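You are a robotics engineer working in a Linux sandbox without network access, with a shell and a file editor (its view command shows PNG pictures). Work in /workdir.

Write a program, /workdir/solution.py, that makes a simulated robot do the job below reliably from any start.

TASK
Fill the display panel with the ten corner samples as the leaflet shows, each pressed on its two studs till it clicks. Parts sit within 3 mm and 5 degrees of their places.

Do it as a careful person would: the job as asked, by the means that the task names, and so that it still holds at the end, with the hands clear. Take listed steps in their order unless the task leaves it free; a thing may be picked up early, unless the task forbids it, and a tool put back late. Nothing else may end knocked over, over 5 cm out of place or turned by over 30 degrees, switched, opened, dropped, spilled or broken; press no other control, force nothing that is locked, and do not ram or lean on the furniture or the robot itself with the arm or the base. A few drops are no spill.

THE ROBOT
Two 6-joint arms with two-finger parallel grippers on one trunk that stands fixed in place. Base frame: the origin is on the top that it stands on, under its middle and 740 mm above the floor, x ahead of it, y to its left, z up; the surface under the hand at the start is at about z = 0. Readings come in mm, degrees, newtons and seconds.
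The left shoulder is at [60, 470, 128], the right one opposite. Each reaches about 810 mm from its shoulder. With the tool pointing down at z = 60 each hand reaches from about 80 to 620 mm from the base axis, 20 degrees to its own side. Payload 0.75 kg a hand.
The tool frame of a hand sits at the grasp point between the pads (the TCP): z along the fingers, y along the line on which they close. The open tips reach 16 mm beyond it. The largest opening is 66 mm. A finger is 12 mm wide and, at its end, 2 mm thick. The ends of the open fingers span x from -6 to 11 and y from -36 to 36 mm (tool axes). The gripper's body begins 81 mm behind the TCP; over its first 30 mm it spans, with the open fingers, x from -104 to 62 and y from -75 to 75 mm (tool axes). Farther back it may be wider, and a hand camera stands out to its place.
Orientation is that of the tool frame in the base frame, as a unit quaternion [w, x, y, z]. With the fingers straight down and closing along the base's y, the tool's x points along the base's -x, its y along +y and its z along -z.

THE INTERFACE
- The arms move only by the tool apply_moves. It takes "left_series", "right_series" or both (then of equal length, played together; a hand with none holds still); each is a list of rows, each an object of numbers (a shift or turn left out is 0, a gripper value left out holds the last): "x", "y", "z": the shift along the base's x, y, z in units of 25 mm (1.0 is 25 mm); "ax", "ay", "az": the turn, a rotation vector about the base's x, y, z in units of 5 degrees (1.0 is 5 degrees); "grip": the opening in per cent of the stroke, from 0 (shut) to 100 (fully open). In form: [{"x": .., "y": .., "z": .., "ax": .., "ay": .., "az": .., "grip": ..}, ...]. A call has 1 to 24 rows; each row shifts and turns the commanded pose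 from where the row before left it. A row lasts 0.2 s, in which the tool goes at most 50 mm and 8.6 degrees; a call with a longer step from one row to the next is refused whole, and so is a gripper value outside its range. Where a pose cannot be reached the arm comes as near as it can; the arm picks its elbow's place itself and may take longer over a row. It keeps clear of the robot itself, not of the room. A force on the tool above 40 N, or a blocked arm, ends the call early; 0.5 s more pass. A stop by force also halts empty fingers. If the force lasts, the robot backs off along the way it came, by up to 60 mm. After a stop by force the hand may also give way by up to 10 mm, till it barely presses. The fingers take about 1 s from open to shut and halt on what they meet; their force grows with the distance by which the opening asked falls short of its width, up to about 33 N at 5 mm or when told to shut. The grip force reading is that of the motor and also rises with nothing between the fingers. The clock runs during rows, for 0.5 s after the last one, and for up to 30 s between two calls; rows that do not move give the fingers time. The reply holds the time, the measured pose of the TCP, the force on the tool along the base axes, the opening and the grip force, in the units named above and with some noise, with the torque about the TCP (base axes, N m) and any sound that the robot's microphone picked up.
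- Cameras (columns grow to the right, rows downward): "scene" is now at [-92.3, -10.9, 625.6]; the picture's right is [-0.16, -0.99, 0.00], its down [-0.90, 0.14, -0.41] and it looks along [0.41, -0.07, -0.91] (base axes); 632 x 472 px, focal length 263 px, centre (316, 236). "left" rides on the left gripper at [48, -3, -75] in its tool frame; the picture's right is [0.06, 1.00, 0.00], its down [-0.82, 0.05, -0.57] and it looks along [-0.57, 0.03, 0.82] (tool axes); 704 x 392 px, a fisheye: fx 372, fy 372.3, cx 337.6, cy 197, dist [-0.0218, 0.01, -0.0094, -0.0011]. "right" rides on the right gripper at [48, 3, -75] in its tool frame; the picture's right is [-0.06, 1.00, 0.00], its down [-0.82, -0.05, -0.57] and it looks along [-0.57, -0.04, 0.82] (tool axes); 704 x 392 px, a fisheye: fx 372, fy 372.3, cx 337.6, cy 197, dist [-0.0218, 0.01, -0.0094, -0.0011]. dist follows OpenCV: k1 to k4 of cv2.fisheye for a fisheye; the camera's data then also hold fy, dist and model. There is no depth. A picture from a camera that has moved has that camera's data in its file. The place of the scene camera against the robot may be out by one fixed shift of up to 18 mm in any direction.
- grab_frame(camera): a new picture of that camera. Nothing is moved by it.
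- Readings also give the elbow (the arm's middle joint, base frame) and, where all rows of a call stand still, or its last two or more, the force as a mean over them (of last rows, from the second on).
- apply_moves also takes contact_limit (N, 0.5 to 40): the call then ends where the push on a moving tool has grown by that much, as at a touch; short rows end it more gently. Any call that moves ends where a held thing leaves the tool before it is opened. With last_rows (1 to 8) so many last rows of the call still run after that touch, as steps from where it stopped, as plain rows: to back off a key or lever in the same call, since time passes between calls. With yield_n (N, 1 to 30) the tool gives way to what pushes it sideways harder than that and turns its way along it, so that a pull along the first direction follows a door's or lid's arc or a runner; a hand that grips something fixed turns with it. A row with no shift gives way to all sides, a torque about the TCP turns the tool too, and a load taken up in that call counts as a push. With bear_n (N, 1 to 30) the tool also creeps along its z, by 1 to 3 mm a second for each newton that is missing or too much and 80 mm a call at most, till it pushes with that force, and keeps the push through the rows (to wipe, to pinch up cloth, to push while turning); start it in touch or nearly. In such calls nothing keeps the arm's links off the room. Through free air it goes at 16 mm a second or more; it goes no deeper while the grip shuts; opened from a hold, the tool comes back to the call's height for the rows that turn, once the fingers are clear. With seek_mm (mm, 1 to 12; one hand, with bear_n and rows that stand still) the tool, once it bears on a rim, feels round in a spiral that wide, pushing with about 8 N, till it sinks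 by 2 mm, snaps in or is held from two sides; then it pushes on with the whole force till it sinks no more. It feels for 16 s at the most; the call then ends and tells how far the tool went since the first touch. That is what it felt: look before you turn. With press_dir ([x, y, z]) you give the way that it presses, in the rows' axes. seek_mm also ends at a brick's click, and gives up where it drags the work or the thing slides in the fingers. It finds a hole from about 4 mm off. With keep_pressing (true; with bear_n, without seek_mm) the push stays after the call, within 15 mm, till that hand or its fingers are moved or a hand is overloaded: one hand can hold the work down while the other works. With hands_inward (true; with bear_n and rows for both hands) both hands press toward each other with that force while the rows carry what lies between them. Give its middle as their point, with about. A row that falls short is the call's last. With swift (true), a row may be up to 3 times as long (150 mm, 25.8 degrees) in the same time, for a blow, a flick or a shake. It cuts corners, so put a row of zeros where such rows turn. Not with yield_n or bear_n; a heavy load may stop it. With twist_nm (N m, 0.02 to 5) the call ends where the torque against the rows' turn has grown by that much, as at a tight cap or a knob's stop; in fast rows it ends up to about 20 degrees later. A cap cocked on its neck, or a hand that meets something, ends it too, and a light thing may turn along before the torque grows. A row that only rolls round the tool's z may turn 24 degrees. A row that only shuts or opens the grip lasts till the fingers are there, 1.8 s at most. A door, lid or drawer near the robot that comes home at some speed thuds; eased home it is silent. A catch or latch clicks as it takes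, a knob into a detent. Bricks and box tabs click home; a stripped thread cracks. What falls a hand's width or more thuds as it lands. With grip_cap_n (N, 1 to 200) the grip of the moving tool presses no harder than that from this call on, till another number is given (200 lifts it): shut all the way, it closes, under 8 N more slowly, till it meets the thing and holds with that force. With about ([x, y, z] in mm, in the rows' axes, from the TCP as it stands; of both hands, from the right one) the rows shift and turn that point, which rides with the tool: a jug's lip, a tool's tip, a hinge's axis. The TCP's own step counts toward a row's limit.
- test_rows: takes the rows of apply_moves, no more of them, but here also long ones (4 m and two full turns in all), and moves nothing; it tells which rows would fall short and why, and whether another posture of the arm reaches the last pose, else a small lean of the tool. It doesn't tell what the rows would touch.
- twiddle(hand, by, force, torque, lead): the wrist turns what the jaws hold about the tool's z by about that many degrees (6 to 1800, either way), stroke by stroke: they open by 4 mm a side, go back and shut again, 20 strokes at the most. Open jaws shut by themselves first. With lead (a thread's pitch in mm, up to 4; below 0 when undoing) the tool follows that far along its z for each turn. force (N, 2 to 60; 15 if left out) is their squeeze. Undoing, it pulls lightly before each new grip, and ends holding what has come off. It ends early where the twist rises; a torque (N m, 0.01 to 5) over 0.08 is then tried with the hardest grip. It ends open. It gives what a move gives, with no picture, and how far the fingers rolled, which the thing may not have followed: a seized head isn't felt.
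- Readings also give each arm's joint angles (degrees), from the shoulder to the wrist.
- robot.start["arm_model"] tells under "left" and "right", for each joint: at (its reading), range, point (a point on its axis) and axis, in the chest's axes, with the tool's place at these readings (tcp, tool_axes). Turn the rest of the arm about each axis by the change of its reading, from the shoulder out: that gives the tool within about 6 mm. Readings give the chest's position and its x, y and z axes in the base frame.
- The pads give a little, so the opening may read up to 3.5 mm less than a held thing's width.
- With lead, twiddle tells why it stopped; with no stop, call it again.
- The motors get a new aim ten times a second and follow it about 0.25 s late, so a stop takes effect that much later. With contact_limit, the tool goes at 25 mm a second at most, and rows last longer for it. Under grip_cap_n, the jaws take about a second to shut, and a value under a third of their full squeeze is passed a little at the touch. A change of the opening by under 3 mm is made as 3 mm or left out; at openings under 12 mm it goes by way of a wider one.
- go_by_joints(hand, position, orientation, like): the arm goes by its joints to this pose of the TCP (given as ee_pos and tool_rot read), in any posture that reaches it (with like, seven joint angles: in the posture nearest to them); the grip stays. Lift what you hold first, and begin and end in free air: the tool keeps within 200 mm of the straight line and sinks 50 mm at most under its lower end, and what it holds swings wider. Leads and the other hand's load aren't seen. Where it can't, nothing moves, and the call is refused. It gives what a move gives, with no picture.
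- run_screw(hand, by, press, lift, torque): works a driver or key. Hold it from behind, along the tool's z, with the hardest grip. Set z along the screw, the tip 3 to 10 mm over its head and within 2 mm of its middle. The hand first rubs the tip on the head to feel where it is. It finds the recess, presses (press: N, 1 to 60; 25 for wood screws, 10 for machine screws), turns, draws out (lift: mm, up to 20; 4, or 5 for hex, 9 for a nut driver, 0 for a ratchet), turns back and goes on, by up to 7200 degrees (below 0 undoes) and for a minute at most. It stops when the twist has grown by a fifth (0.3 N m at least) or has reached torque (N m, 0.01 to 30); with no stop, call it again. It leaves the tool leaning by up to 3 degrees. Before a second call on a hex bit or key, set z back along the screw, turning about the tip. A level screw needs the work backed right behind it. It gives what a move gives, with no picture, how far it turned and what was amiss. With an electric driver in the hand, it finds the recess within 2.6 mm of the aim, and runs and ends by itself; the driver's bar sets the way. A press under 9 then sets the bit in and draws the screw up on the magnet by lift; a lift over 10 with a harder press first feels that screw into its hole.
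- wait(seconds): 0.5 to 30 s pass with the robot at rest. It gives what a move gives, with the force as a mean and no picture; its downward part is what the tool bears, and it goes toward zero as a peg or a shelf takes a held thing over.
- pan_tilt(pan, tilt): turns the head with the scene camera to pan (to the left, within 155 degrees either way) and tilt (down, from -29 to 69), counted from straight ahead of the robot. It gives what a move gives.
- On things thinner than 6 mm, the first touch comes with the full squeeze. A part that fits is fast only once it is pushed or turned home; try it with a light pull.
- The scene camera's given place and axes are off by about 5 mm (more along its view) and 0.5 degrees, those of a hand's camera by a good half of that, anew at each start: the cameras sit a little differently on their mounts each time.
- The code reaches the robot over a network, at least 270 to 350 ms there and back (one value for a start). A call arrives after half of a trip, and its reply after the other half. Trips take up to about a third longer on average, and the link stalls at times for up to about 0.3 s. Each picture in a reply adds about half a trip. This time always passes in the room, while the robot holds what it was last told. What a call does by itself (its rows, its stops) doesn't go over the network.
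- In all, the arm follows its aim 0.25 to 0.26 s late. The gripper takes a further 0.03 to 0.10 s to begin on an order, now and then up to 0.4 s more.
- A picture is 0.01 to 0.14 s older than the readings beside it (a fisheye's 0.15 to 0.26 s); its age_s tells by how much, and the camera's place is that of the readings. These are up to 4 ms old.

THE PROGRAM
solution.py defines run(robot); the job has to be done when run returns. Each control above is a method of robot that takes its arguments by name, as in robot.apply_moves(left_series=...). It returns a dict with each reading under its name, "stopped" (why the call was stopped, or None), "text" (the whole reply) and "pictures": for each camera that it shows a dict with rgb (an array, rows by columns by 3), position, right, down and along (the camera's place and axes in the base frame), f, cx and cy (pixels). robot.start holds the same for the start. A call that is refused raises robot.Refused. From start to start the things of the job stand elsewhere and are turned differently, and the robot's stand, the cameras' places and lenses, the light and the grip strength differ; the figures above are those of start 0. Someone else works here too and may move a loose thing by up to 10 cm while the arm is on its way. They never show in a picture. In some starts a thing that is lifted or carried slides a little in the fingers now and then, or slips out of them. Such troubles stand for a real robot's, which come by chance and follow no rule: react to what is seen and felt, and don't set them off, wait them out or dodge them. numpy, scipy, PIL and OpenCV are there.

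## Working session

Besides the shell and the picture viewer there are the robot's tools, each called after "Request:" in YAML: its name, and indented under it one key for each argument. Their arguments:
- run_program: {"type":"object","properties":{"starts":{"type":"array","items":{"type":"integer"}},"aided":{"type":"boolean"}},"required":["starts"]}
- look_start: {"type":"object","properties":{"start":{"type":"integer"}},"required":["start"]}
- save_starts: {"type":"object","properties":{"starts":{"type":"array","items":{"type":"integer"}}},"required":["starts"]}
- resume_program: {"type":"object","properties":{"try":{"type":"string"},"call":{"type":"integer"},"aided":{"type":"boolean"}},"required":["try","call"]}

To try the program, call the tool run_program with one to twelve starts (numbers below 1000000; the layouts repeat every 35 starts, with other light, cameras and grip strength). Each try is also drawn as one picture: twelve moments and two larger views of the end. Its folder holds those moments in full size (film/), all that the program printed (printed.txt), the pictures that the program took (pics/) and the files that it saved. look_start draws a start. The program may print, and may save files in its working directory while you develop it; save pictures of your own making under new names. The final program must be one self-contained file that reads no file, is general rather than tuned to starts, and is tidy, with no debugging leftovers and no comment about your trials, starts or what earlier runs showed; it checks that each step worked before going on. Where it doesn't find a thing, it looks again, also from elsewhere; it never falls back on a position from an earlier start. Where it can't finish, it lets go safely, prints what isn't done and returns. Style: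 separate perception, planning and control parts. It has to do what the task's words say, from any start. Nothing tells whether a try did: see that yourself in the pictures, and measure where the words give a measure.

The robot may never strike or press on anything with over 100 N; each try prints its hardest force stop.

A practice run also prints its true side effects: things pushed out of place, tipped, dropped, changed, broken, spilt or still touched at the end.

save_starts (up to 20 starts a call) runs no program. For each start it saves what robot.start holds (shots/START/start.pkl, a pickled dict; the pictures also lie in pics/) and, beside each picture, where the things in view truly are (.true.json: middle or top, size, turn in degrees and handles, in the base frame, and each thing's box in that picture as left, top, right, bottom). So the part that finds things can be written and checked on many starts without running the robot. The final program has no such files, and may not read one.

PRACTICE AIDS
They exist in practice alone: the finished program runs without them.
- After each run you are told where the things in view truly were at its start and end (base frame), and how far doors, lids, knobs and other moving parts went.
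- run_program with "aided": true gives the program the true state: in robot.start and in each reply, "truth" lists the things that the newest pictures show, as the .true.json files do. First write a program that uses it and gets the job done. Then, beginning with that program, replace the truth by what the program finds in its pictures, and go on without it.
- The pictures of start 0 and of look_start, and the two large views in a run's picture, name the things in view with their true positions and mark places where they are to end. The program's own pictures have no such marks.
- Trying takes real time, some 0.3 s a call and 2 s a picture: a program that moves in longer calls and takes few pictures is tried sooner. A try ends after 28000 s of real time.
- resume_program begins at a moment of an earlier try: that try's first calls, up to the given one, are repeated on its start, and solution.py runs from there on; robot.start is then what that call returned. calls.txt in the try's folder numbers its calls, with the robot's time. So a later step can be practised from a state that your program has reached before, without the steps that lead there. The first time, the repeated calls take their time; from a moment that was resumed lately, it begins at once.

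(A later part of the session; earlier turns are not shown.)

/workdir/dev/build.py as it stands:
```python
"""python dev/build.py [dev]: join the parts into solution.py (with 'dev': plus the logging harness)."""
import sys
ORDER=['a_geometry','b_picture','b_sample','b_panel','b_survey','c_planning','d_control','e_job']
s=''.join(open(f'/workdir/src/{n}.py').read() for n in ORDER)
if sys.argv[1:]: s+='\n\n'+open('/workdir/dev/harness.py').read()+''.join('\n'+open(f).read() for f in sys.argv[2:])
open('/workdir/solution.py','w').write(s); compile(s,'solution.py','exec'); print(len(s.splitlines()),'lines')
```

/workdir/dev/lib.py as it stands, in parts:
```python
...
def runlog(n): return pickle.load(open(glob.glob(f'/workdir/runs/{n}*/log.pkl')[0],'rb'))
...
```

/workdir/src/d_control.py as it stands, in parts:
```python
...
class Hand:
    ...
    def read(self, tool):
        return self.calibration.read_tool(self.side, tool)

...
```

```bash
cd /workdir; cat src/b_picture.py src/b_sample.py
```

```text
# ======================================================================
# Perception: pictures and model fitting
# ======================================================================

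class Picture:
    """A camera's picture with its lens model and its read pose."""

    # A finger's outline as the hand's camera sees it, in the tool's frame, with y counted from its pad.
    FINGER = np.array([(8, 0, 16.6), (-1.5, 0, 16.3), (-25, 6, -45), (-30, 7, -60), (-30, 120, -60),
                       (20, 120, -36), (20, 22, -35), (18.5, 22, -33)])

    def __init__(self, data):
        self.rgb = np.ascontiguousarray(data["rgb"], np.uint8)
        self.focal = np.array([data["f"], data.get("fy", data["f"])], np.float32)
        self.centre = np.array([data["cx"], data["cy"]], np.float32)
        self.fisheye = np.array(data["dist"], np.float32) if data.get("model") == "fisheye" else None
        left, _, right = np.linalg.svd(np.array([data["right"], data["down"], data["along"]]).T)
        self.camera = frame(left @ right, data["position"])
        self.smooth = cv2.GaussianBlur(self.rgb.astype(np.float32), (0, 0), 0.7) + 10
        self.tone = np.log(self.smooth)
        self.clear = np.ones(self.rgb.shape[:2], np.float32)

    def project(self, points):
        """The pixels of points given in the camera's frame."""
        across, depth = points[..., :2], points[..., 2:]
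        if self.fisheye is None:
            return across / np.maximum(depth, 1) * self.focal + self.centre
        radius = np.hypot(across[..., :1], across[..., 1:]) + 1e-6
        angle = np.minimum(np.arctan2(radius, depth), 1.3)
        k, square = self.fisheye, angle * angle
        bent = angle * (1 + square * (k[0] + square * (k[1] + square * (k[2] + square * k[3]))))
        return across * (bent / radius) * self.focal + self.centre

    def cover(self, outline, margin):
        """Mark what lies within an outline (points in the camera's frame) as hidden."""
        pixels = self.project(np.linspace(outline, np.roll(outline, -1, 0), 8, axis=1).reshape(-1, 3))
        pixels = np.round(pixels).astype(np.int32)
        cv2.fillPoly(self.clear, [pixels], 0)
        cv2.polylines(self.clear, [pixels], True, 0, 2 * margin + 1)

    def cover_fingers(self, mount, opening):
        for side in (1, -1):
            self.cover(transform(invert(mount), (self.FINGER + (0, opening / 2, 0)) * (1, side, 1)), 4)
        self.clear[cv2.dilate((cv2.medianBlur(self.rgb, 5).max(2) < 3).astype(np.uint8), np.ones((9, 9))) > 0] = 0

    def colours(self, points):
        """The colours at points in the camera's frame: brightness, red over green and green over blue."""
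        return look_up(self.tone, self.project(points)) @ np.float32([[1 / 3, 1, 0], [1 / 3, -1, 1], [1 / 3, 0, -1]])

    def shows(self, points):
        return look_up(self.clear, self.project(points)) > 0.99


def look_up(image, pixels):
    """An image's values at these pixels; zero outside it."""
    flat = np.asarray(pixels, np.float32).reshape(-1, 2)
    width = 4096
    padded = np.full((len(flat) // width + 1, width, 2), -9, np.float32)
    padded.reshape(-1, 2)[:len(flat)] = flat
    values = cv2.remap(image, padded, None, cv2.INTER_LINEAR)
    return values.reshape(-1, *image.shape[2:])[:len(flat)].reshape(pixels.shape[:-1] + image.shape[2:])


@dataclass
class Matches:
    """Model points, the pixels where they were seen, and the directions in which that counts."""
    points: np.ndarray
    pixels: np.ndarray
    normals: np.ndarray
    weights: np.ndarray

    def __add__(self, other):
        return Matches(*(np.concatenate([a, b]) for a, b in zip(vars(self).values(), vars(other).values())))

    def errors(self, picture, placed):
        return ((picture.project(transform(placed, self.points)) - self.pixels) * self.normals).sum(1)


@dataclass
class Fit:
    """A thing's pose in a camera's frame, how well it is known, and the share of it that was seen."""
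    placed: np.ndarray
    information: np.ndarray
    support: float
    count: int


def cross_sections(picture, image, placed, points, tangents, reach):
    """Cut an image across model lines; each cut is a mean over a short piece of its line."""
    pixels = picture.project(transform(placed, points))
    along = picture.project(transform(placed, points + tangents)) - pixels
    normals = unit(along)[:, ::-1] * (-1, 1)
    offsets = span(reach, 0.5)
    cuts = pixels[:, None] + normals[:, None] * offsets[:, None]
    values = np.mean([look_up(image, cuts + share * along[:, None]) for share in (-1, -0.5, 0, 0.5, 1)], 0)
    return pixels, normals, offsets, values


def nearest_peaks(response, offsets, least):
    """For each cut, the offset and height of the peak that is strong and near its middle."""
    before, here, after = response[:, :-2], response[:, 1:-1], response[:, 2:]
    nearness = np.exp(-(offsets[1:-1] / offsets[-1]) ** 2 * 1.5)
    merit = np.where((here >= before) & (here > after), here / (here + 2 * least) * nearness, 0)
    best = np.arange(len(response)), merit.argmax(1)
    a, b, c = before[best], here[best], after[best]
    offset = offsets[1:-1][best[1]] + 0.25 * (a - c) / np.minimum(a - 2 * b + c, -1e-9)
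    found = (merit[best] > 0) & (b > least)
    return np.where(found, offset, 0), np.where(found, b, 0)


def contrast(steps):
    """The size of steps in tone; a change of colour counts for more than one of brightness."""
    grey = steps.mean(-1)
    return np.sqrt(grey ** 2 + 3 * ((steps - grey[..., None]) ** 2).sum(-1))


def match_edges(picture, placed, points, tangents, reach, least=0.012):
    """Match model edges with steps of brightness or colour."""
    pixels, normals, offsets, cuts = cross_sections(picture, picture.smooth, placed, points, tangents, reach + 1)
    steps = (cuts[:, 2:] - cuts[:, :-2]) / (cuts.mean(1, keepdims=True) + 1)
    offset, height = nearest_peaks(contrast(steps), offsets[1:-1], least)
    return Matches(points, pixels + normals * offset[:, None], normals, height / (height + 2 * least))


def fit_pose(picture, match, start, expected, covariance, reaches, noise=0.5):
    """Refine a pose against a picture, near an expected pose, matching within ever smaller reaches."""
    placed, prior = start, np.linalg.inv(covariance)
    for reach in reaches:
        matches = match(placed, reach)
        scale = max(reach / 4, 0.6)
        for _ in range(3):
            errors = matches.errors(picture, placed)
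            slopes = jacobian(lambda step: matches.errors(picture, placed @ step_pose(step)), np.zeros(6))
            weights = matches.weights / (1 + (errors / scale) ** 2) ** 2 / max(noise, scale / 2) ** 2
            information = slopes.T @ (slopes * weights[:, None])
            pull = slopes.T @ (weights * errors) + prior @ step_of(invert(expected) @ placed)
            placed = placed @ step_pose(-np.linalg.solve(information + prior, pull))
    agreed = (matches.weights > 0) & (np.abs(matches.errors(picture, placed)) < 1.0)
    return Fit(placed, information, agreed.sum() / max(len(agreed), 1), int(agreed.sum()))


class EdgeView:
    """Finds things in one picture by the edges of their models. Poses are in the camera's frame."""

    DIRECTIONS = 12

    def __init__(self, picture, spacing, shrink, blur):
        self.picture, self.spacing, self.shrink = picture, spacing, shrink
        right, down = (cv2.Sobel(picture.tone, -1, *order, scale=1 / 8) for order in ((1, 0), (0, 1)))
        xx, yy, both = (self.shrunk(contrast(slope) ** 2) for slope in (right, down, right + down))
        angles = np.arange(self.DIRECTIONS, dtype=np.float32)[:, None, None] * np.float32(np.pi / self.DIRECTIONS)
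        cos, sin = np.cos(angles), np.sin(angles)
        steps = np.sqrt(np.maximum(xx * cos ** 2 + yy * sin ** 2 + (both - xx - yy) * cos * sin, 0))
        steps = np.maximum(steps - 1.5 * np.roll(steps, self.DIRECTIONS // 2, 0), 0)
        steps = steps / (steps + 0.03) * self.shrunk(picture.clear)
        self.steps = np.vstack([cv2.GaussianBlur(layer, (0, 0), blur / shrink) for layer in steps])

    def shrunk(self, image):
        return cv2.resize(image, None, fx=1 / self.shrink, fy=1 / self.shrink, interpolation=cv2.INTER_AREA)

    def scores(self, model, placed, shifts):
        """How well a model's edges fit at a pose that is moved by each of these shifts."""
        points, tangents, weights = model.edges(invert(placed)[:3, 3], 2.5 * self.spacing)
        points, tangents = transform(placed, points), tangents @ placed[:3, :3].T
        along = self.picture.project(points + tangents) - self.picture.project(points)
        layers = np.round(np.arctan2(along[:, 0], -along[:, 1]) / np.pi * self.DIRECTIONS) % self.DIRECTIONS
        pixels = self.picture.project((points + shifts[:, None]).astype(np.float32))
        clear = look_up(self.picture.clear, pixels) * weights
        pixels = (pixels + 0.5) / self.shrink - 0.5
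        pixels[..., 1] += layers * (len(self.steps) // self.DIRECTIONS)
        return (look_up(self.steps, pixels) * clear).sum(1) / (clear.sum(1) + 0.25 * weights.sum())

    def search(self, model, poses, shifts, count=1):
        """The best few of these poses, each moved by the shift that suits it best, with their scores."""
        found = []
        for placed in poses:
            scores = self.scores(model, placed, shifts)
            found.append((scores.max(), shifted(placed, shifts[scores.argmax()])))
        return sorted(found, key=lambda pair: -pair[0])[:count]

    def fit(self, model, start, covariance, reaches):
        """Refine a pose; the covariance, in the model's frame, says how it may differ."""
        def match(placed, reach):
            points, tangents, weights = model.edges(invert(placed)[:3, 3], self.spacing)
            seen = self.picture.shows(transform(placed, points))
            matches = match_edges(self.picture, placed, points[seen], tangents[seen], reach)
            matches.weights *= weights[seen]
            return matches
        return fit_pose(self.picture, match, start, start, covariance, reaches)


class Slab:
    """The rectangular top of a board with a rim, round the origin of its frame."""

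    def __init__(self, half, rim):
        self.rectangles = [half, half - rim]

    def edges(self, eye, spacing):
        edges = []
        for (x, y), side in product(self.rectangles, (1, -1)):
            edges += [(side * x, t, 0, 0, spacing / 3, 0) for t in span(y - 3 * spacing, 3 * spacing)]
            edges += [(t, side * y, 0, spacing / 3, 0, 0) for t in span(x - 3 * spacing, 3 * spacing)]
        return np.array(edges)[:, :3], np.array(edges)[:, 3:], np.ones(len(edges))


# ======================================================================
# Perception: the corner samples
# ======================================================================

LEG = 76.0
HOLES = np.array([(41.1, 9.1, 0), (9.1, 41.1, 0)])
REBATE = (3.0, 5.0)


class Moulding:
    """A mitred corner sample. Its frame lies at the foot of the outer corner, x and y along the legs.

    The crown is the top of its cross-section, from the outer side to the inner, as (inward, up).
    The colour is (brightness, red over green, green over blue), as logarithms against the panel's face.
    """

    def __init__(self, crown, colour, gloss=0.3):
        self.crown, self.colour = np.array(crown, float), np.array(colour)
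        self.spread = np.r_[gloss, 0.05 + 0.16 * np.abs(self.colour[1:])]
        self.width, self.height = self.crown.max(0)
        foot = self.width - REBATE[0]
        self.profile = np.vstack([(0, 0), self.crown, (self.width, REBATE[1]), (foot, REBATE[1]), (foot, 0)])
        self.sides = np.roll(self.profile, -1, 0) - self.profile
        self.normals = unit(self.sides)[:, ::-1] * (-1, 1)
        self.creased = (self.normals * np.roll(self.normals, 1, 0)).sum(1) < np.cos(np.radians(33))
        self.middle = np.array([LEG / 4 + self.width / 3, LEG / 4 + self.width / 3, self.height / 2])

    def turned(self, place, yaw):
        return place @ flat_pose(*self.middle, yaw) @ pose(-self.middle)

    def face_points(self):
        """Points along the top of both legs."""
        leg = grid(np.arange(14, LEG - 5, 4), self.width * np.array([0.3, 0.5, 0.7]), [self.height - 4])
        return np.r_[leg, leg[:, [1, 0, 2]]]

    def sole(self):
        """Points round the underside."""
        leg = grid(np.linspace(0, LEG, 20), (0, self.width - REBATE[0]), [0])
        return np.r_[leg, leg[:, [1, 0, 2]]]

    def unlikeness(self, colours):
        """How far colours are from this sample's, in units of what light and gloss do to it."""
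        return np.linalg.norm((colours - self.colour) / self.spread, axis=-1)

    def top(self, x, y):
        inward = np.minimum(x, y)
        inside = (inward >= 0) & (inward <= self.width) & (np.maximum(x, y) <= LEG)
        return np.where(inside, np.interp(inward, *self.crown.T), -99)

    def hides(self, points, eye, margin=0.0):
        """Whether the sample lies between these points and the eye, all in its own frame."""
        path = points[:, None] + unit(eye - points)[:, None] * np.r_[1:8, 8:50:2][:, None]
        x, y, z = path.transpose(2, 0, 1)
        above_foot = z > np.where(np.minimum(x, y) > self.width - REBATE[0] + margin, REBATE[1], 0)
        hidden = np.zeros(len(points), bool)
        for dx, dy in ((0, 0),) if margin == 0 else margin * grid((-1, 1), (-1, 1)):
            hidden |= (above_foot & (z < self.top(x + dx, y + dy) + margin - 0.12)).any(1)
        return hidden

    def leg_edges(self, eye, spacing):
        """The edges of the leg along x that face the eye: points, tangents, and whether they outline it."""
        facing = ((eye[1:] - self.profile) * self.normals).sum(1) > 0
        outlines = facing != np.roll(facing, 1)
        edges = []
        for (inward, up), outline, shown in zip(self.profile, outlines, outlines | facing & self.creased):
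            if shown:
                edges += [(x, inward, up, spacing / 3, 0, 0, outline) for x in np.arange(inward + 2, LEG - 1, spacing)]
        end_shown = eye[0] > LEG
        for corner, side, shown in zip(self.profile, self.sides, facing):
            count = int(np.linalg.norm(side) / spacing * 1.6 + 0.6)
            for share in (np.arange(count) + 0.5) / max(count, 1):
                (inward, up), (across, rise) = corner + share * side, side / count / 3
                if shown or end_shown:
                    edges.append((LEG, inward, up, 0, across, rise, shown != end_shown))
                if shown and inward == 0 and eye[0] > 0:
                    edges.append((0, 0, up, 0, 0, rise, True))
        return np.array(edges).reshape(-1, 7)

    def edges(self, eye, spacing):
        """The edges that show from an eye: points, tangents and weights."""
        edges = np.vstack([self.leg_edges(eye, spacing), self.leg_edges(eye[[1, 0, 2]], spacing)[:, [1, 0, 2, 4, 3, 5, 6]]])
        edges = edges[~self.hides(edges[:, :3], eye)]
        return edges[:, :3], edges[:, 3:6], 0.5 + 0.5 * edges[:, 6]


def flat_crown(width, height):
    return [(0, height - 1), (1, height), (width - 1, height), (width, height - 1)]


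def round_crown(width, height):
    shares = np.array([0, 0.075, 0.15, 0.25, 0.37, 0.5, 0.63, 0.75, 0.85, 0.925, 1])
    return np.c_[width * shares, height * (0.69 + 0.31 * np.sin(np.pi * shares).clip(0) ** 0.56)]


def stepped_crown(width, height):
    return np.array([(0, 1), (0.335, 1), (0.335, 0.88), (0.66, 0.88), (0.66, 0.755), (1, 0.755)]) * (width, height)


def scooped_crown(width, height):
    return np.array([(0, 0.91), (0.08, 1), (0.25, 0.98), (0.295, 0.92), (0.365, 0.835), (0.53, 0.75), (0.7, 0.725),
                     (0.815, 0.74), (0.9, 0.78), (1, 0.72)]) * (width, height)


MOULDINGS = {
    "blue": Moulding(stepped_crown(21, 18.6), (-0.71, -0.48, -0.66)),
    "gold": Moulding(scooped_crown(23, 20), (-0.61, 0.23, 0.77)),
    "silver": Moulding(round_crown(19, 17.2), (-0.25, -0.10, -0.11), gloss=0.5),
    "black": Moulding(flat_crown(18, 18), (-1.25, -0.04, -0.13), gloss=0.4),
    "brown": Moulding(scooped_crown(23, 20), (-0.67, 0.2, 0.02)),
    "red": Moulding(round_crown(20, 18), (-0.64, 0.96, -0.01)),
    "pink": Moulding(flat_crown(18, 17), (0.23, 0.26, -0.23)),
    "white": Moulding(stepped_crown(22, 18), (0.31, -0.05, -0.08)),
    "orange": Moulding(round_crown(21, 18), (-0.35, 0.48, 0.71)),
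    "green": Moulding(scooped_crown(20, 18), (-0.65, -0.6, 0.31)),
}


class SampleView:
    """Finds a sample, lying or held, in one picture of a hand's camera."""

    REACHES = (6, 4, 2.5, 2)

    def __init__(self, picture, moulding):
        self.picture, self.moulding = picture, moulding
        self.edges = EdgeView(picture, spacing=2.5, shrink=2, blur=2.6)
        self.fit = None

    def keep_best(self, starts, covariance):
        fits = [self.edges.fit(self.moulding, start, covariance(start), self.REACHES) for start in starts]
        self.fit = max(fits + [self.fit] * bool(self.fit), key=lambda fit: fit.support * min(fit.count, 70))

    def found(self, least):
        return self.fit.support > least and self.fit.count > 45

    def lying(self, camera, guess, reach, turn, rests):
        """The sample's place near a guess, or None. rests(place) gives the ways that it may rest there."""
        back, moulding = invert(camera), self.moulding

        def covariance(placed):
            sway = (1.2, 0.7, 0.7) if tilt_of(camera @ placed) < 0.5 else (2.5, 3, 3)
            return spread_about(pose(moulding.middle), (3, 3, *sway, 3))

        for reach, turn, count in ((reach, turn, 5), (4, 3, 3)):
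            poses = [back @ moulding.turned(rest, yaw) for rest in rests(guess) for yaw in span(turn, 3)]
            shifts = grid(span(reach, 2), span(reach, 2), [0]) @ back[:3, :3].T
            self.keep_best([placed for _, placed in self.edges.search(moulding, poses, shifts, count)], covariance)
            guess = camera @ self.fit.placed
        return guess if self.found(0.6) else None

    def held(self, mount, hold):
        """The tool's pose in the frame of the sample that it holds, or None. It was last seen at hold."""
        tool, pads = invert(mount), pose((0, 0, 10))
        covariance = spread_about(hold @ pads, (4, 1.5, 4, 1.5, 4, 1.0))
        for reach, turn, least in ((3, 3, 0.85), (12, 15, 0.65), (21, 39, 0.65)):
            poses = [tool @ pads @ pose(turn=(0, pitch, 0)) @ invert(hold @ pads) for pitch in span(turn, 1.5)]
            shifts = grid(span(reach, 1 + reach / 20), span(1.5, 1.5), span(reach * 0.8, 1.5)) @ tool[:3, :3].T
            starts = self.edges.search(self.moulding, poses, shifts, 3 if reach < 5 else 7)
            self.keep_best([placed for _, placed in starts], lambda _: covariance)
            if self.found(least):
                return invert(mount @ self.fit.placed)
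        return None

    def has_own_colour(self, white):
        points = transform(self.fit.placed, self.moulding.face_points())
        colour = np.median(self.picture.colours(points[self.picture.shows(points)]), 0) - white
        nearest = min(other.unlikeness(colour) for other in MOULDINGS.values())
        return self.moulding.unlikeness(colour) < min(nearest + 1, 4.5)
```

```bash
cd /workdir; cat src/b_panel.py src/b_survey.py; cat dev/lib.py
```

```text
# ======================================================================
# Perception: the panel
# ======================================================================

PANEL_HALF = np.array([152.5, 135.0])
PANEL_FACE_HALF = np.array([146.7, 129.5])
PANEL_TOP, STUD_HEIGHT = 25.0, 6.0
ROW_PITCH, COLUMN_OFFSET, FIRST_STUDS, STUD_OFFSET, MARK_AHEAD = 50.0, 64.0, 91.9, 22.63, 37.4


def stud_middle(row, column):
    """The point between a place's two studs, in the panel's frame. Column 1 is the left, -1 the right."""
    return np.array([FIRST_STUDS - ROW_PITCH * row, COLUMN_OFFSET * column, 0.0])


def panel_pattern():
    """Points and tangents of the printed chevrons and of the face's border, and the studs."""
    middles = [stud_middle(row, column) for row in range(5) for column in (1, -1)]
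    arms = unit(np.array([[-1.0, 1, 0], [-1, -1, 0]]))
    marks = np.array([(middle + (MARK_AHEAD, 0, 0) + way * arm, 1.5 * arm)
                      for middle in middles for arm in arms for way in np.linspace(4, 70, 12)])
    studs = np.array([middle + (0, side * STUD_OFFSET, 1.9) for middle in middles for side in (1, -1)])
    x, y = PANEL_FACE_HALF
    border = [((s * x, t * y, 0), (0, 2, 0)) for s in (1, -1) for t in span(0.96, 0.06) if s < 0 or abs(t) > 0.65]
    border += [((t * x, s * y, 0), (2, 0, 0)) for s in (1, -1) for t in span(0.96, 0.06)]
    return marks, studs, np.array(border, float)


MARKS, STUDS, BORDER = panel_pattern()


class PanelView:
    """Finds the panel's pattern in one picture. Seated samples hide parts of it."""

    def __init__(self, picture, seated=()):
        self.picture, self.seated = picture, seated
        around = np.log(cv2.medianBlur(picture.rgb, 9).astype(np.float32).mean(2) + 10)
        self.ridges = np.maximum(around - picture.tone.mean(2), 0)
        around = np.log(cv2.medianBlur(picture.rgb, 31).astype(np.float32) + 10)
        brass = (picture.tone - around) @ np.float32([1, 0, -1]) > 0.22
        brass = ndimage.binary_fill_holes(cv2.morphologyEx(brass.astype(np.uint8), cv2.MORPH_CLOSE, np.ones((3, 3))))
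        _, _, stats, middles = cv2.connectedComponentsWithStats(brass.astype(np.uint8))
        width, height, area = stats[:, 2:5].T
        round_ones = (area > 12) & (area < 600) & (area > 0.55 * width * height)
        self.blobs = middles[round_ones & (np.maximum(width, height) < 2.2 * np.minimum(width, height))]

    def visible(self, placed, points):
        seen = self.picture.shows(transform(placed, points))
        eye = invert(placed)[:3, 3]
        for moulding, place in self.seated:
            back = invert(place)
            seen &= ~moulding.hides(transform(back, points), transform(back, eye), margin=1.0)
        return seen

    def face_colour(self, placed):
        points = grid(span(140, 7), span(125, 7), [0])
        return np.median(self.picture.colours(transform(placed, points[self.visible(placed, points)])), 0)

    def match(self, placed, reach):
        picture = self.picture
        points, tangents = MARKS[self.visible(placed, MARKS[:, 0])].transpose(1, 0, 2)
        pixels, normals, offsets, cuts = cross_sections(picture, self.ridges, placed, points, tangents, reach)
        offset, height = nearest_peaks(cuts, offsets, 0.045)
        matches = Matches(points, pixels + normals * offset[:, None], normals, 1.0 * (height > 0))
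        points, tangents = BORDER[self.visible(placed, BORDER[:, 0])].transpose(1, 0, 2)
        border = match_edges(picture, placed, points, tangents, reach)
        border.weights *= 0.3
        matches += border
        studs = STUDS[self.visible(placed, STUDS)]
        if len(studs) and len(self.blobs):
            gaps = np.linalg.norm(picture.project(transform(placed, studs))[:, None] - self.blobs, axis=2)
            for axis in np.eye(2):
                matches += Matches(studs, self.blobs[gaps.argmin(1)], np.tile(axis, (len(studs), 1)),
                                   0.5 * (gaps.min(1) < reach + 1))
        return matches

    def search(self, placed, reach, turn):
        """The pose, within a reach and a turn of this one, at which the chevrons fit best."""
        scale = self.picture.focal[0] / np.linalg.norm(placed[:3, 3])
        blurred = cv2.GaussianBlur(np.minimum(self.ridges, 0.12) * self.picture.clear, (0, 0), max(1.6 * scale, 0.8))
        studs = np.zeros_like(blurred)
        for blob in self.blobs.round().astype(int).tolist():
            cv2.circle(studs, blob, int(2 * scale + 1), 0.15, -1)
        shifts = grid(span(reach, 2), span(reach, 2), span(min(reach / 3, 10), 5))
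        marks = MARKS[1::3, 0] if reach > 12 else MARKS[self.visible(placed, MARKS[:, 0]), 0]
        best, top = placed, -1
        for yaw in span(turn, 1.5):
            turned = placed @ flat_pose(0, 0, 0, yaw)
            scores = 0
            for image, pattern in ((blurred, marks), (studs, STUDS[self.visible(placed, STUDS)])):
                points = transform(turned, pattern) + (shifts @ placed[:3, :3].T)[:, None]
                scores += look_up(image, self.picture.project(points.astype(np.float32))).sum(1)
            if scores.max() > top:
                best, top = placed @ flat_pose(*shifts[scores.argmax()], yaw), scores.max()
        return best

    def fit(self, expected, covariance):
        """The panel's pose in the camera's frame, searched as widely as it is uncertain."""
        spread = np.sqrt(np.diag(covariance))
        start = self.search(expected, min(3 * spread[:2].max(), 36), min(3 * spread[5], 9))
        return fit_pose(self.picture, self.match, start, expected, 4 * covariance, (10, 8, 5, 3, 2.5))


class Calibration:
    """A Kalman filter over the errors of both arms and the panel's place, fed with panel pictures.

    An arm's errors are joint offsets, joint flex under its own weight, a small part that changes
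    from posture to posture, and the camera's seat on the hand.
    """

    OFFSET, FLEX, WANDER, SEAT = slice(0, 6), slice(6, 12), slice(12, 18), slice(18, 24)
    SPREAD = np.r_[[2.0] * 6, [1.0] * 6, [0.04] * 6, [3.0] * 3, [0.35] * 3]
    BLOCK = {"left": slice(0, 24), "right": slice(24, 48)}
    PANEL = slice(48, 51)

    def __init__(self, linkages, mounts):
        self.linkages, self.mounts = linkages, mounts
        self.state = np.zeros(51)
        self.covariance = np.diag(np.r_[self.SPREAD, self.SPREAD, 1, 1, 1] ** 2)
        self.last_joints = {side: np.zeros(6) for side in linkages}

    def joint_errors(self, side, joints, state=None):
        own = (self.state if state is None else state)[self.BLOCK[side]]
        return own[self.OFFSET] + own[self.FLEX] * self.linkages[side].loads(joints) + own[self.WANDER]

    def true_tool(self, side, read, state=None):
        joints = self.linkages[side].joints(read)
        return self.linkages[side].tool(joints + self.joint_errors(side, joints, state))

    def read_joints(self, side, tool):
        """The joint readings at which the tool truly has this pose."""
        true = self.linkages[side].joints(tool)
        joints = true - self.joint_errors(side, true)
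        joints = true - self.joint_errors(side, joints)
        joints[5] = (joints[5] + 180) % 360 - 180
        return joints

    def read_tool(self, side, tool):
        return self.linkages[side].tool(self.read_joints(side, tool))

    def mount(self, side, state=None):
        """The camera's pose in the tool's frame."""
        own = (self.state if state is None else state)[self.BLOCK[side]]
        return self.mounts[side] @ step_pose(own[self.SEAT])

    def camera(self, side, picture, state=None):
        """The true pose of the hand camera that took a picture."""
        read = picture.camera @ invert(self.mounts[side])
        return self.true_tool(side, read, state) @ self.mount(side, state)

    def panel(self, state=None):
        x, y, yaw = (self.state if state is None else state)[self.PANEL]
        return flat_pose(x, y, PANEL_TOP, yaw)

    def place_panel(self, place, shift, turn):
        """Start afresh about the panel: it is at this pose, give or take a shift and a turn."""
        self.state[self.PANEL] = *place[:2, 3], yaw_of(place)
        self.covariance[self.PANEL] = self.covariance[:, self.PANEL] = 0
        self.doubt_panel(shift, turn)

    def doubt_panel(self, shift, turn):
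        self.covariance[self.PANEL, self.PANEL] += np.diag([shift, shift, turn]) ** 2

    def forget_posture(self, side, joints):
        """What was learnt in one posture fades with the way that the joints have gone since."""
        kept = np.exp(-np.linalg.norm(joints - self.last_joints[side]) / 30)
        own = np.arange(51)[self.BLOCK[side]][self.WANDER]
        self.state[own] *= kept
        self.covariance[own] *= kept
        self.covariance[:, own] *= kept
        self.covariance[own, own] += (1 - kept ** 2) * self.SPREAD[self.WANDER] ** 2
        self.last_joints[side] = joints

    def observe(self, side, picture, seated=()):
        """Fit the panel in a hand camera's picture and learn from it. None if it isn't there."""
        self.forget_posture(side, self.linkages[side].joints(picture.camera @ invert(self.mounts[side])))

        def predicted(state):
            return invert(self.camera(side, picture, state)) @ self.panel(state)

        expected = predicted(self.state)
        slopes = jacobian(lambda state: step_of(invert(expected) @ predicted(state)), self.state)
        doubt = slopes @ self.covariance @ slopes.T
        fit = PanelView(picture, seated).fit(expected, doubt + np.diag([2.5, 2.5, 0, 0, 0, 0.5]) ** 2)
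        if fit.count < 12 or fit.support < 0.5:
            return None
        noise = np.linalg.inv(fit.information + 1e-4 * np.eye(6))
        surprise = step_of(invert(expected) @ fit.placed)
        if surprise @ np.linalg.solve(doubt + 4 * noise, surprise) > 25:
            self.doubt_panel(3, 0.6)
        state = self.state
        for _ in range(3):
            def misfit(values):
                return step_of(invert(fit.placed) @ predicted(values))
            slopes = jacobian(misfit, state)
            gain = self.covariance @ slopes.T @ np.linalg.inv(slopes @ self.covariance @ slopes.T + noise)
            state = self.state - gain @ (misfit(state) + slopes @ (self.state - state))
        kept = np.eye(51) - gain @ slopes
        self.state, self.covariance = state, kept @ self.covariance @ kept.T + gain @ noise @ gain.T
        return fit


# ======================================================================
# Perception: the table, from the head's camera
# ======================================================================

BOARD_HALF, BOARD_TOP = np.array([165.0, 430.0]), 9.0
CELL, CORNER_MIDDLE = 3.0, 26.0


class Survey:
    """Finds the panel, the board and the loose samples in a picture of the head's camera."""

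    def __init__(self, picture):
        self.picture = picture
        self.edges = EdgeView(picture, spacing=5.0, shrink=1, blur=1.3)

    def search(self, model, camera, place, reach, turn, count=1):
        """A model's best poses in the camera's frame, within a reach and a turn of a level place."""
        back = invert(camera)
        poses = [back @ place @ flat_pose(0, 0, 0, yaw) for yaw in span(turn, 2.5)]
        shifts = grid(span(reach, 7), span(reach, 7), [0]) @ back[:3, :3].T
        return [placed for _, placed in self.edges.search(model, poses, shifts, count)]

    def panel(self, camera, seated=()):
        """The panel's pose in the camera's frame, or None."""
        view, spread = PanelView(self.picture, seated), np.diag([4, 4, 6, 0.2, 0.2, 1]) ** 2
        starts = self.search(Slab(PANEL_HALF, 5.7), camera, flat_pose(360, 0, PANEL_TOP, 0), 160, 30, 2)
        fit = max((view.fit(start, spread) for start in starts), key=lambda fit: fit.support)
        return fit.placed if fit.support > 0.5 else None

    def board(self, camera, panel):
        """The board's pose, looked for round the panel that lies on it."""
        start, = self.search(Slab(BOARD_HALF, 8), camera, raised(panel, BOARD_TOP - PANEL_TOP), 110, 30)
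        fit = self.edges.fit(Slab(BOARD_HALF, 8), start, np.diag([6, 6, 0.1, 0.01, 0.01, 2]) ** 2, (4, 2))
        found = camera @ fit.placed
        return flat_pose(*found[:2, 3], BOARD_TOP, yaw_of(found))

    def likenesses(self, points, white, names):
        """For a map of points: how much more each is like a sample than like the ground round it."""
        colours = (self.picture.colours(points) - white).astype(np.float32)
        scale = np.float32([60, 120, 120])
        ground = (cv2.medianBlur(np.clip(colours * scale + 128, 0, 255).astype(np.uint8), 31) - np.float32(128)) / scale
        other = 0.08 + 4 * np.exp(-(((colours - ground) / np.float32([0.1, 0.025, 0.035])) ** 2).sum(2) / 2)
        for name in names:
            like = np.exp(-MOULDINGS[name].unlikeness(colours) ** 2 / 2)
            yield name, (like / (like + other)).astype(np.float32)

    @staticmethod
    def corner_peaks(likeness, free, count):
        """The cells and yaws at which a map looks most like two legs with nothing alike round them."""
        inside = np.array([(10, 10), (30, 10), (48, 10), (66, 10), (10, 30), (10, 48), (10, 66)])
        around = np.array([(45, -18), (-18, 45), (42, 42), (70, 38), (38, 70), (95, 10), (10, 95)])
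        pad, (rows, columns) = 30, likeness.shape
        padded, yaws, scores = np.pad(cv2.GaussianBlur(likeness, (0, 0), 1.3), pad), np.arange(0, 360, 15), []
        for yaw in yaws:
            offsets = (np.r_[inside, around] - CORNER_MIDDLE) @ flat_pose(0, 0, 0, -yaw)[:2, :2] / CELL + pad
            values = np.array([padded[a:a + rows, b:b + columns] for a, b in np.round(offsets).astype(int)])
            legs, ring = values[:len(inside)], values[len(inside):]
            scores.append(0.7 * (legs.mean(0) - ring.mean(0)) + 0.3 * (legs.min(0) - ring.max(0)))
        best, turn = np.max(scores, 0) * free, np.argmax(scores, 0)
        cells = np.argwhere((best == ndimage.maximum_filter(best, 7)) & (best > max(0.06, 0.3 * best.max())))
        cells = cells[np.argsort(-best[tuple(cells.T)])[:count]]
        return [(best[tuple(cell)], tuple(cell), yaws[turn[tuple(cell)]]) for cell in cells]

    def samples(self, camera, board, white, names, is_free):
        """Where these samples may lie: (merit, name, place), the surest first."""
        back = invert(camera)
        xs, ys = np.arange(-360, 260, CELL), span(600, CELL)
        cells = grid(xs, ys, [9]).reshape(len(xs), len(ys), 3)
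        free = is_free(transform(board, cells).reshape(-1, 3)).reshape(cells.shape[:2])
        shifts, found = grid(span(12, 2), span(12, 2), [0]) @ back[:3, :3].T, []
        for name, likeness in self.likenesses(transform(back @ board, cells), white, names):
            moulding = MOULDINGS[name]
            for shape, cell, yaw in self.corner_peaks(likeness, free, 12):
                place = board @ flat_pose(*cells[cell][:2], 0, yaw) @ pose((-CORNER_MIDDLE, -CORNER_MIDDLE, 0))
                poses = [back @ moulding.turned(place, turn) for turn in span(12, 6)]
                (edges, placed), = self.edges.search(moulding, poses, shifts)
                colour = np.median(self.picture.colours(transform(placed, moulding.face_points())), 0) - white
                found.append((edges + 0.3 * shape - 0.03 * moulding.unlikeness(colour), name, camera @ placed))
        return sorted(found, key=lambda sighting: -sighting[0])
"""Development loader: the program's parts, joined, plus helpers."""
import pickle, glob, json, os, time, sys
ORDER=['a_geometry','b_picture','b_sample','b_panel','b_survey','c_planning','d_control','e_job']
STROKE=66.0
for _n in ORDER:
    _p=f'/workdir/src/{_n}.py'
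    if os.path.exists(_p): exec(compile(open(_p).read(),_p,'exec'))
np.set_printoptions(precision=2,suppress=True,linewidth=220)
def readpose(r,h):
    w,x,y,z=r[h+'_tool_rot']; return frame(Rotation.from_quat([x,y,z,w]).as_matrix(),r[h+'_ee_pos'])
def newcal(st):
    L={h:Linkage(st['arm_model'][h],np.array(st['chest position'])) for h in('left','right')}
    return Calibration(L,{h:invert(readpose(st,h))@Picture(st['pictures'][h]).camera for h in L})
def save(n,rgb): cv2.imwrite('/workdir/tmp/'+n,np.ascontiguousarray(rgb[...,::-1]))
def tile(ims,cols):
    h=max(i.shape[0] for i in ims); w=max(i.shape[1] for i in ims); M=np.zeros((-(-len(ims)//cols)*h,cols*w,3),np.uint8)
    for k,i in enumerate(ims): r,c=divmod(k,cols); M[r*h:r*h+i.shape[0],c*w:c*w+i.shape[1]]=i
    return M
def down(yaw,lean=0): return pose(turn=(0,0,yaw))@pose(turn=(0,180-lean,0))
class Spy:
    """Wraps the robot: logs every call and its reply."""
    def __init__(s,robot):
        s.robot=robot; s.start=robot.start; s.Refused=robot.Refused; s.log=[('start',{},robot.start)]; s.last=robot.start; s.note=None
    def __getattr__(s,n):
        f=getattr(s.robot,n)
        def g(**k):
            r=f(**k); s.log.append((n,dict(k,note=s.note),r)); s.note=None
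            if 'left_ee_pos' in r: s.last=r
            return r
        return g
    def save(s): pickle.dump(s.log,open('log.pkl','wb'))
    def truth(s,n):
        for _,_,r in s.log[::-1]:
            for t in r.get('truth',[]):
                if t['name'].startswith(n): return t
def truepose(t):
    a=t['yaw']+90
    return flat_pose(*t['centre'][:2],t['foot_top_z'][0],a)@flat_pose(t['size'][1]/2,0,0,135)
def crude(pic):
    pic.clear[:]=cv2.erode((cv2.medianBlur(pic.rgb,9).max(2)>55).astype(np.uint8),np.ones((9,9))); return pic
def runlog(n): return pickle.load(open(glob.glob(f'/workdir/runs/{n}*/log.pkl')[0],'rb'))
def shot(s):
    st=pickle.load(open(f'/workdir/shots/{s}/start.pkl','rb')); j=json.load(open(f'/workdir/shots/{s}/pics/000_scene.true.json'))
    return st,[v for v in j.values() if isinstance(v,list)][0]
def overlay(p,m,placed,z=2,crop=True,gamma=.7,col=(0,255,0)):
    im=cv2.resize((255*(p.rgb/255.)**gamma).astype(np.uint8),None,fx=z,fy=z,interpolation=cv2.INTER_CUBIC)
    pts,t,w=m.edges(invert(placed)[:3,3],2.5); px=p.project(transform(placed,pts)); ok=p.shows(transform(placed,pts))
    for q,ww,o in zip(px,w,ok):
        cv2.circle(im,tuple(np.round(((q+.5)*z-.5)*16).astype(int)),14,(90,90,90) if not o else col if ww>.7 else (255,0,255),-1,cv2.LINE_AA,4)
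    if crop:
        a=np.maximum(px.min(0)-15,0).astype(int)*z; b=(px.max(0)+15).astype(int)*z; im=im[a[1]:b[1],a[0]:b[0]]
    return im
def panel_overlay(im,p,placed,z=2):
    for P,c in((MARKS[:,0],(0,255,255)),(STUDS,(255,0,0)),(BORDER[:,0],(255,255,0))):
        Q=transform(placed,P); ok=p.shows(Q)
        for q in p.project(Q)[ok]: cv2.circle(im,tuple(np.round(((q+.5)*z-.5)*16).astype(int)),18,c,-1,cv2.LINE_AA,4)
    return im
```

View /workdir/start0/pics/000_scene.png

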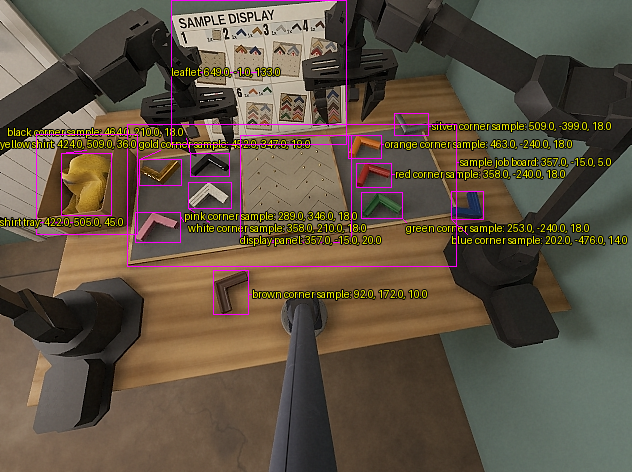

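```bash
cd /workdir; python dev/build.py dev
```

```text
1670 lines
```

Request:
run_program:
  starts: [0]
  aided: true

```text
start 0: the program ran to its end; ended at 156 s after 69 calls; force stops 0; side effects: none; picture: runs/020_start0/film.png
truly, at the start (base frame, mm): gold corner sample middle [452.0, 347.0, 19.0], turned 98.0 degrees; black corner sample middle [464.0, 210.0, 18.0], turned -89.0 degrees; red corner sample middle [358.0, -240.0, 18.0], turned -77.0 degrees; white corner sample middle [358.0, 210.0, 18.0], turned -91.0 degrees; green corner sample middle [253.0, -240.0, 18.0], turned -92.0 degrees; blue corner sample middle [202.0, -476.0, 14.0], turned 124.0 degrees; silver corner sample middle [509.0, -399.0, 18.0], turned 51.0 degrees; brown corner sample middle [92.0, 172.0, 10.0], turned -32.0 degrees; pink corner sample middle [289.0, 346.0, 18.0], turned -75.0 degrees; orange corner sample middle [463.0, -240.0, 18.0], turned -76.0 degrees; display panel middle [357.0, -15.0, 20.0], turned -90.0 degrees; sample job board middle [357.0, -15.0, 5.0], turned -90.0 degrees; leaflet middle [649.0, -1.0, 133.0], turned -90.0 degrees; yellow shirt middle [424.0, 509.0, 36.0], its own corners (two of the hem, then the upper outer ends) [[319.0, 494.0, 6.0], [408.0, 469.0, 6.0], [493.0, 448.0, 12.0], [353.0, 565.0, 5.0]], the middle of its top edge [525.0, 559.0, 12.0], 21% lying open; shirt tray middle [422.0, 505.0, 45.0], turned -90.0 degrees
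truly, at the end (base frame, mm): gold corner sample middle [452.0, 347.0, 19.0], turned 98.0 degrees; black corner sample middle [464.0, 210.0, 18.0], turned -89.0 degrees; red corner sample middle [358.0, -240.0, 18.0], turned -77.0 degrees; white corner sample middle [358.0, 210.0, 18.0], turned -91.0 degrees; green corner sample middle [253.0, -240.0, 18.0], turned -92.0 degrees; blue corner sample middle [202.0, -476.0, 14.0], turned 124.0 degrees; silver corner sample middle [509.0, -399.0, 18.0], turned 51.0 degrees; brown corner sample middle [92.0, 172.0, 10.0], turned -32.0 degrees; pink corner sample middle [289.0, 346.0, 18.0], turned -75.0 degrees; orange corner sample middle [463.0, -240.0, 18.0], turned -76.0 degrees; yellow shirt middle [424.0, 509.0, 36.0], its own corners (two of the hem, then the upper outer ends) [[319.0, 494.0, 6.0], [408.0, 469.0, 6.0], [493.0, 448.0, 12.0], [353.0, 565.0, 5.0]], the middle of its top edge [525.0, 559.0, 12.0], 21% lying open; shirt tray middle [422.0, 505.0, 45.0], turned -90.0 degrees; display panel middle [357.0, -15.0, 20.0], turned -90.0 degrees; sample job board middle [357.0, -15.0, 5.0], turned -90.0 degrees
The blue sample: no grasp reaches it.
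The blue sample: no grasp reaches it.
The blue sample: no grasp reaches it.
The blue sample: no grasp reaches it.
The blue sample: no grasp reaches it.
The blue sample: no grasp reaches it.
The blue sample: no grasp reaches it.
The blue sample: no grasp reaches it.
Not on the panel: blue, gold, silver, black, brown, red, pink, white, orange, green.
```

```bash
cd /workdir; head -30 runs/020_start0/trace.txt; python - <<'E'
exec(open('dev/lib.py').read())
L=runlog('020')
for i,(n,k,r) in enumerate(L[:40]):
    if n=='test_rows': print(i,k.keys(),r['text'][:700]); 
E
```

```text
  7    10   panel left (273, 0.98) [355.8 -18.4   0.1] ([357.0, -15.0, 20.0], -90.0)
 10    19   panel left (223, 0.96) [353.4 -18.9   0.1] ([357.0, -15.0, 20.0], -90.0)
 12    24   panel left (140, 1.0) [357.3 -16.5  -0. ] ([357.0, -15.0, 20.0], -90.0)
 15    32   panel right (249, 0.98) [356.7 -17.   -0.1] ([357.0, -15.0, 20.0], -90.0)
 18    41   panel right (229, 0.95) [358.4 -15.8   0.1] ([357.0, -15.0, 20.0], -90.0)
 20    46   panel right (139, 0.96) [357.1 -16.   -0.1] ([357.0, -15.0, 20.0], -90.0)
 22    51 survey [] [357.1 -16.   -0.1]
 23    51 == blue right at [ 201.  -471.9   13.7  -15.1    9.8] hold [36.  10.5 21. ] lean 0 flipped False
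 25    58   lying blue True 0.79 268 moved [ 3.6 -1.   1.9 -0.   0.8  3.5] z,tilt [6.  9.8] ([202.0, -476.0, 14.0], 124.0, 10, [-7.0, 34.0])
 25    58 SETBACK in choose_grasp no grasp reaches it
 25    58 SETBACK in mount no grasp reaches it
 28    64 survey [] [357.1 -16.   -0.1]
 29    64 == blue right at [ 201.  -471.9   13.7  -15.1    9.8] hold [36.  10.5 21. ] lean 0 flipped False
 31    72   lying blue True 0.77 261 moved [ 3.7 -0.9  1.7 -0.1  0.8  3.5] z,tilt [5.9 9.7] ([202.0, -476.0, 14.0], 124.0, 10, [-7.0, 34.0])
 31    72 SETBACK in choose_grasp no grasp reaches it
 31    72 SETBACK in mount no grasp reaches it
 34    77 survey [] [357.1 -16.   -0.1]
 35    77 == blue right at [ 201.  -471.9   13.7  -15.1    9.8] hold [36.  10.5 21. ] lean 0 flipped False
 37    85   lying blue True 0.76 259 moved [ 3.6 -1.   1.8 -0.2  0.7  3.4] z,tilt [6.  9.6] ([202.0, -476.0, 14.0], 124.0, 10, [-7.0, 34.0])
 37    85 SETBACK in choose_grasp no grasp reaches it
 37    85 SETBACK in mount no grasp reaches it
 40    90 survey [] [357.1 -16.   -0.1]
 41    90 == blue right at [ 201.  -471.9   13.7  -15.1    9.8] hold [36.  10.5 21. ] lean 0 flipped False
 43    98   lying blue True 0.8 293 moved [ 3.7 -1.3  2.   0.4  0.7  3.6] z,tilt [ 6.1 10.3] ([202.0, -476.0, 14.0], 124.0, 10, [-7.0, 34.0])
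 43    98 SETBACK in choose_grasp no grasp reaches it
 43    98 SETBACK in mount no grasp reaches it
 46   104 survey [] [357.1 -16.   -0.1]
 47   104 == blue right at [ 201.  -471.9   13.7  -15.1    9.8] hold [36.  10.5 21. ] lean 0 flipped False
 49   112   lying blue True 0.77 262 moved [ 3.5 -0.9  1.8 -0.6  0.9  3.2] z,tilt [5.9 9.2] ([202.0, -476.0, 14.0], 124.0, 10, [-7.0, 34.0])
 49   112 SETBACK in choose_grasp no grasp reaches it
23 dict_keys(['right_series']) every row is in reach
29 dict_keys(['right_series']) every row is in reach
35 dict_keys(['right_series']) every row is in reach
```

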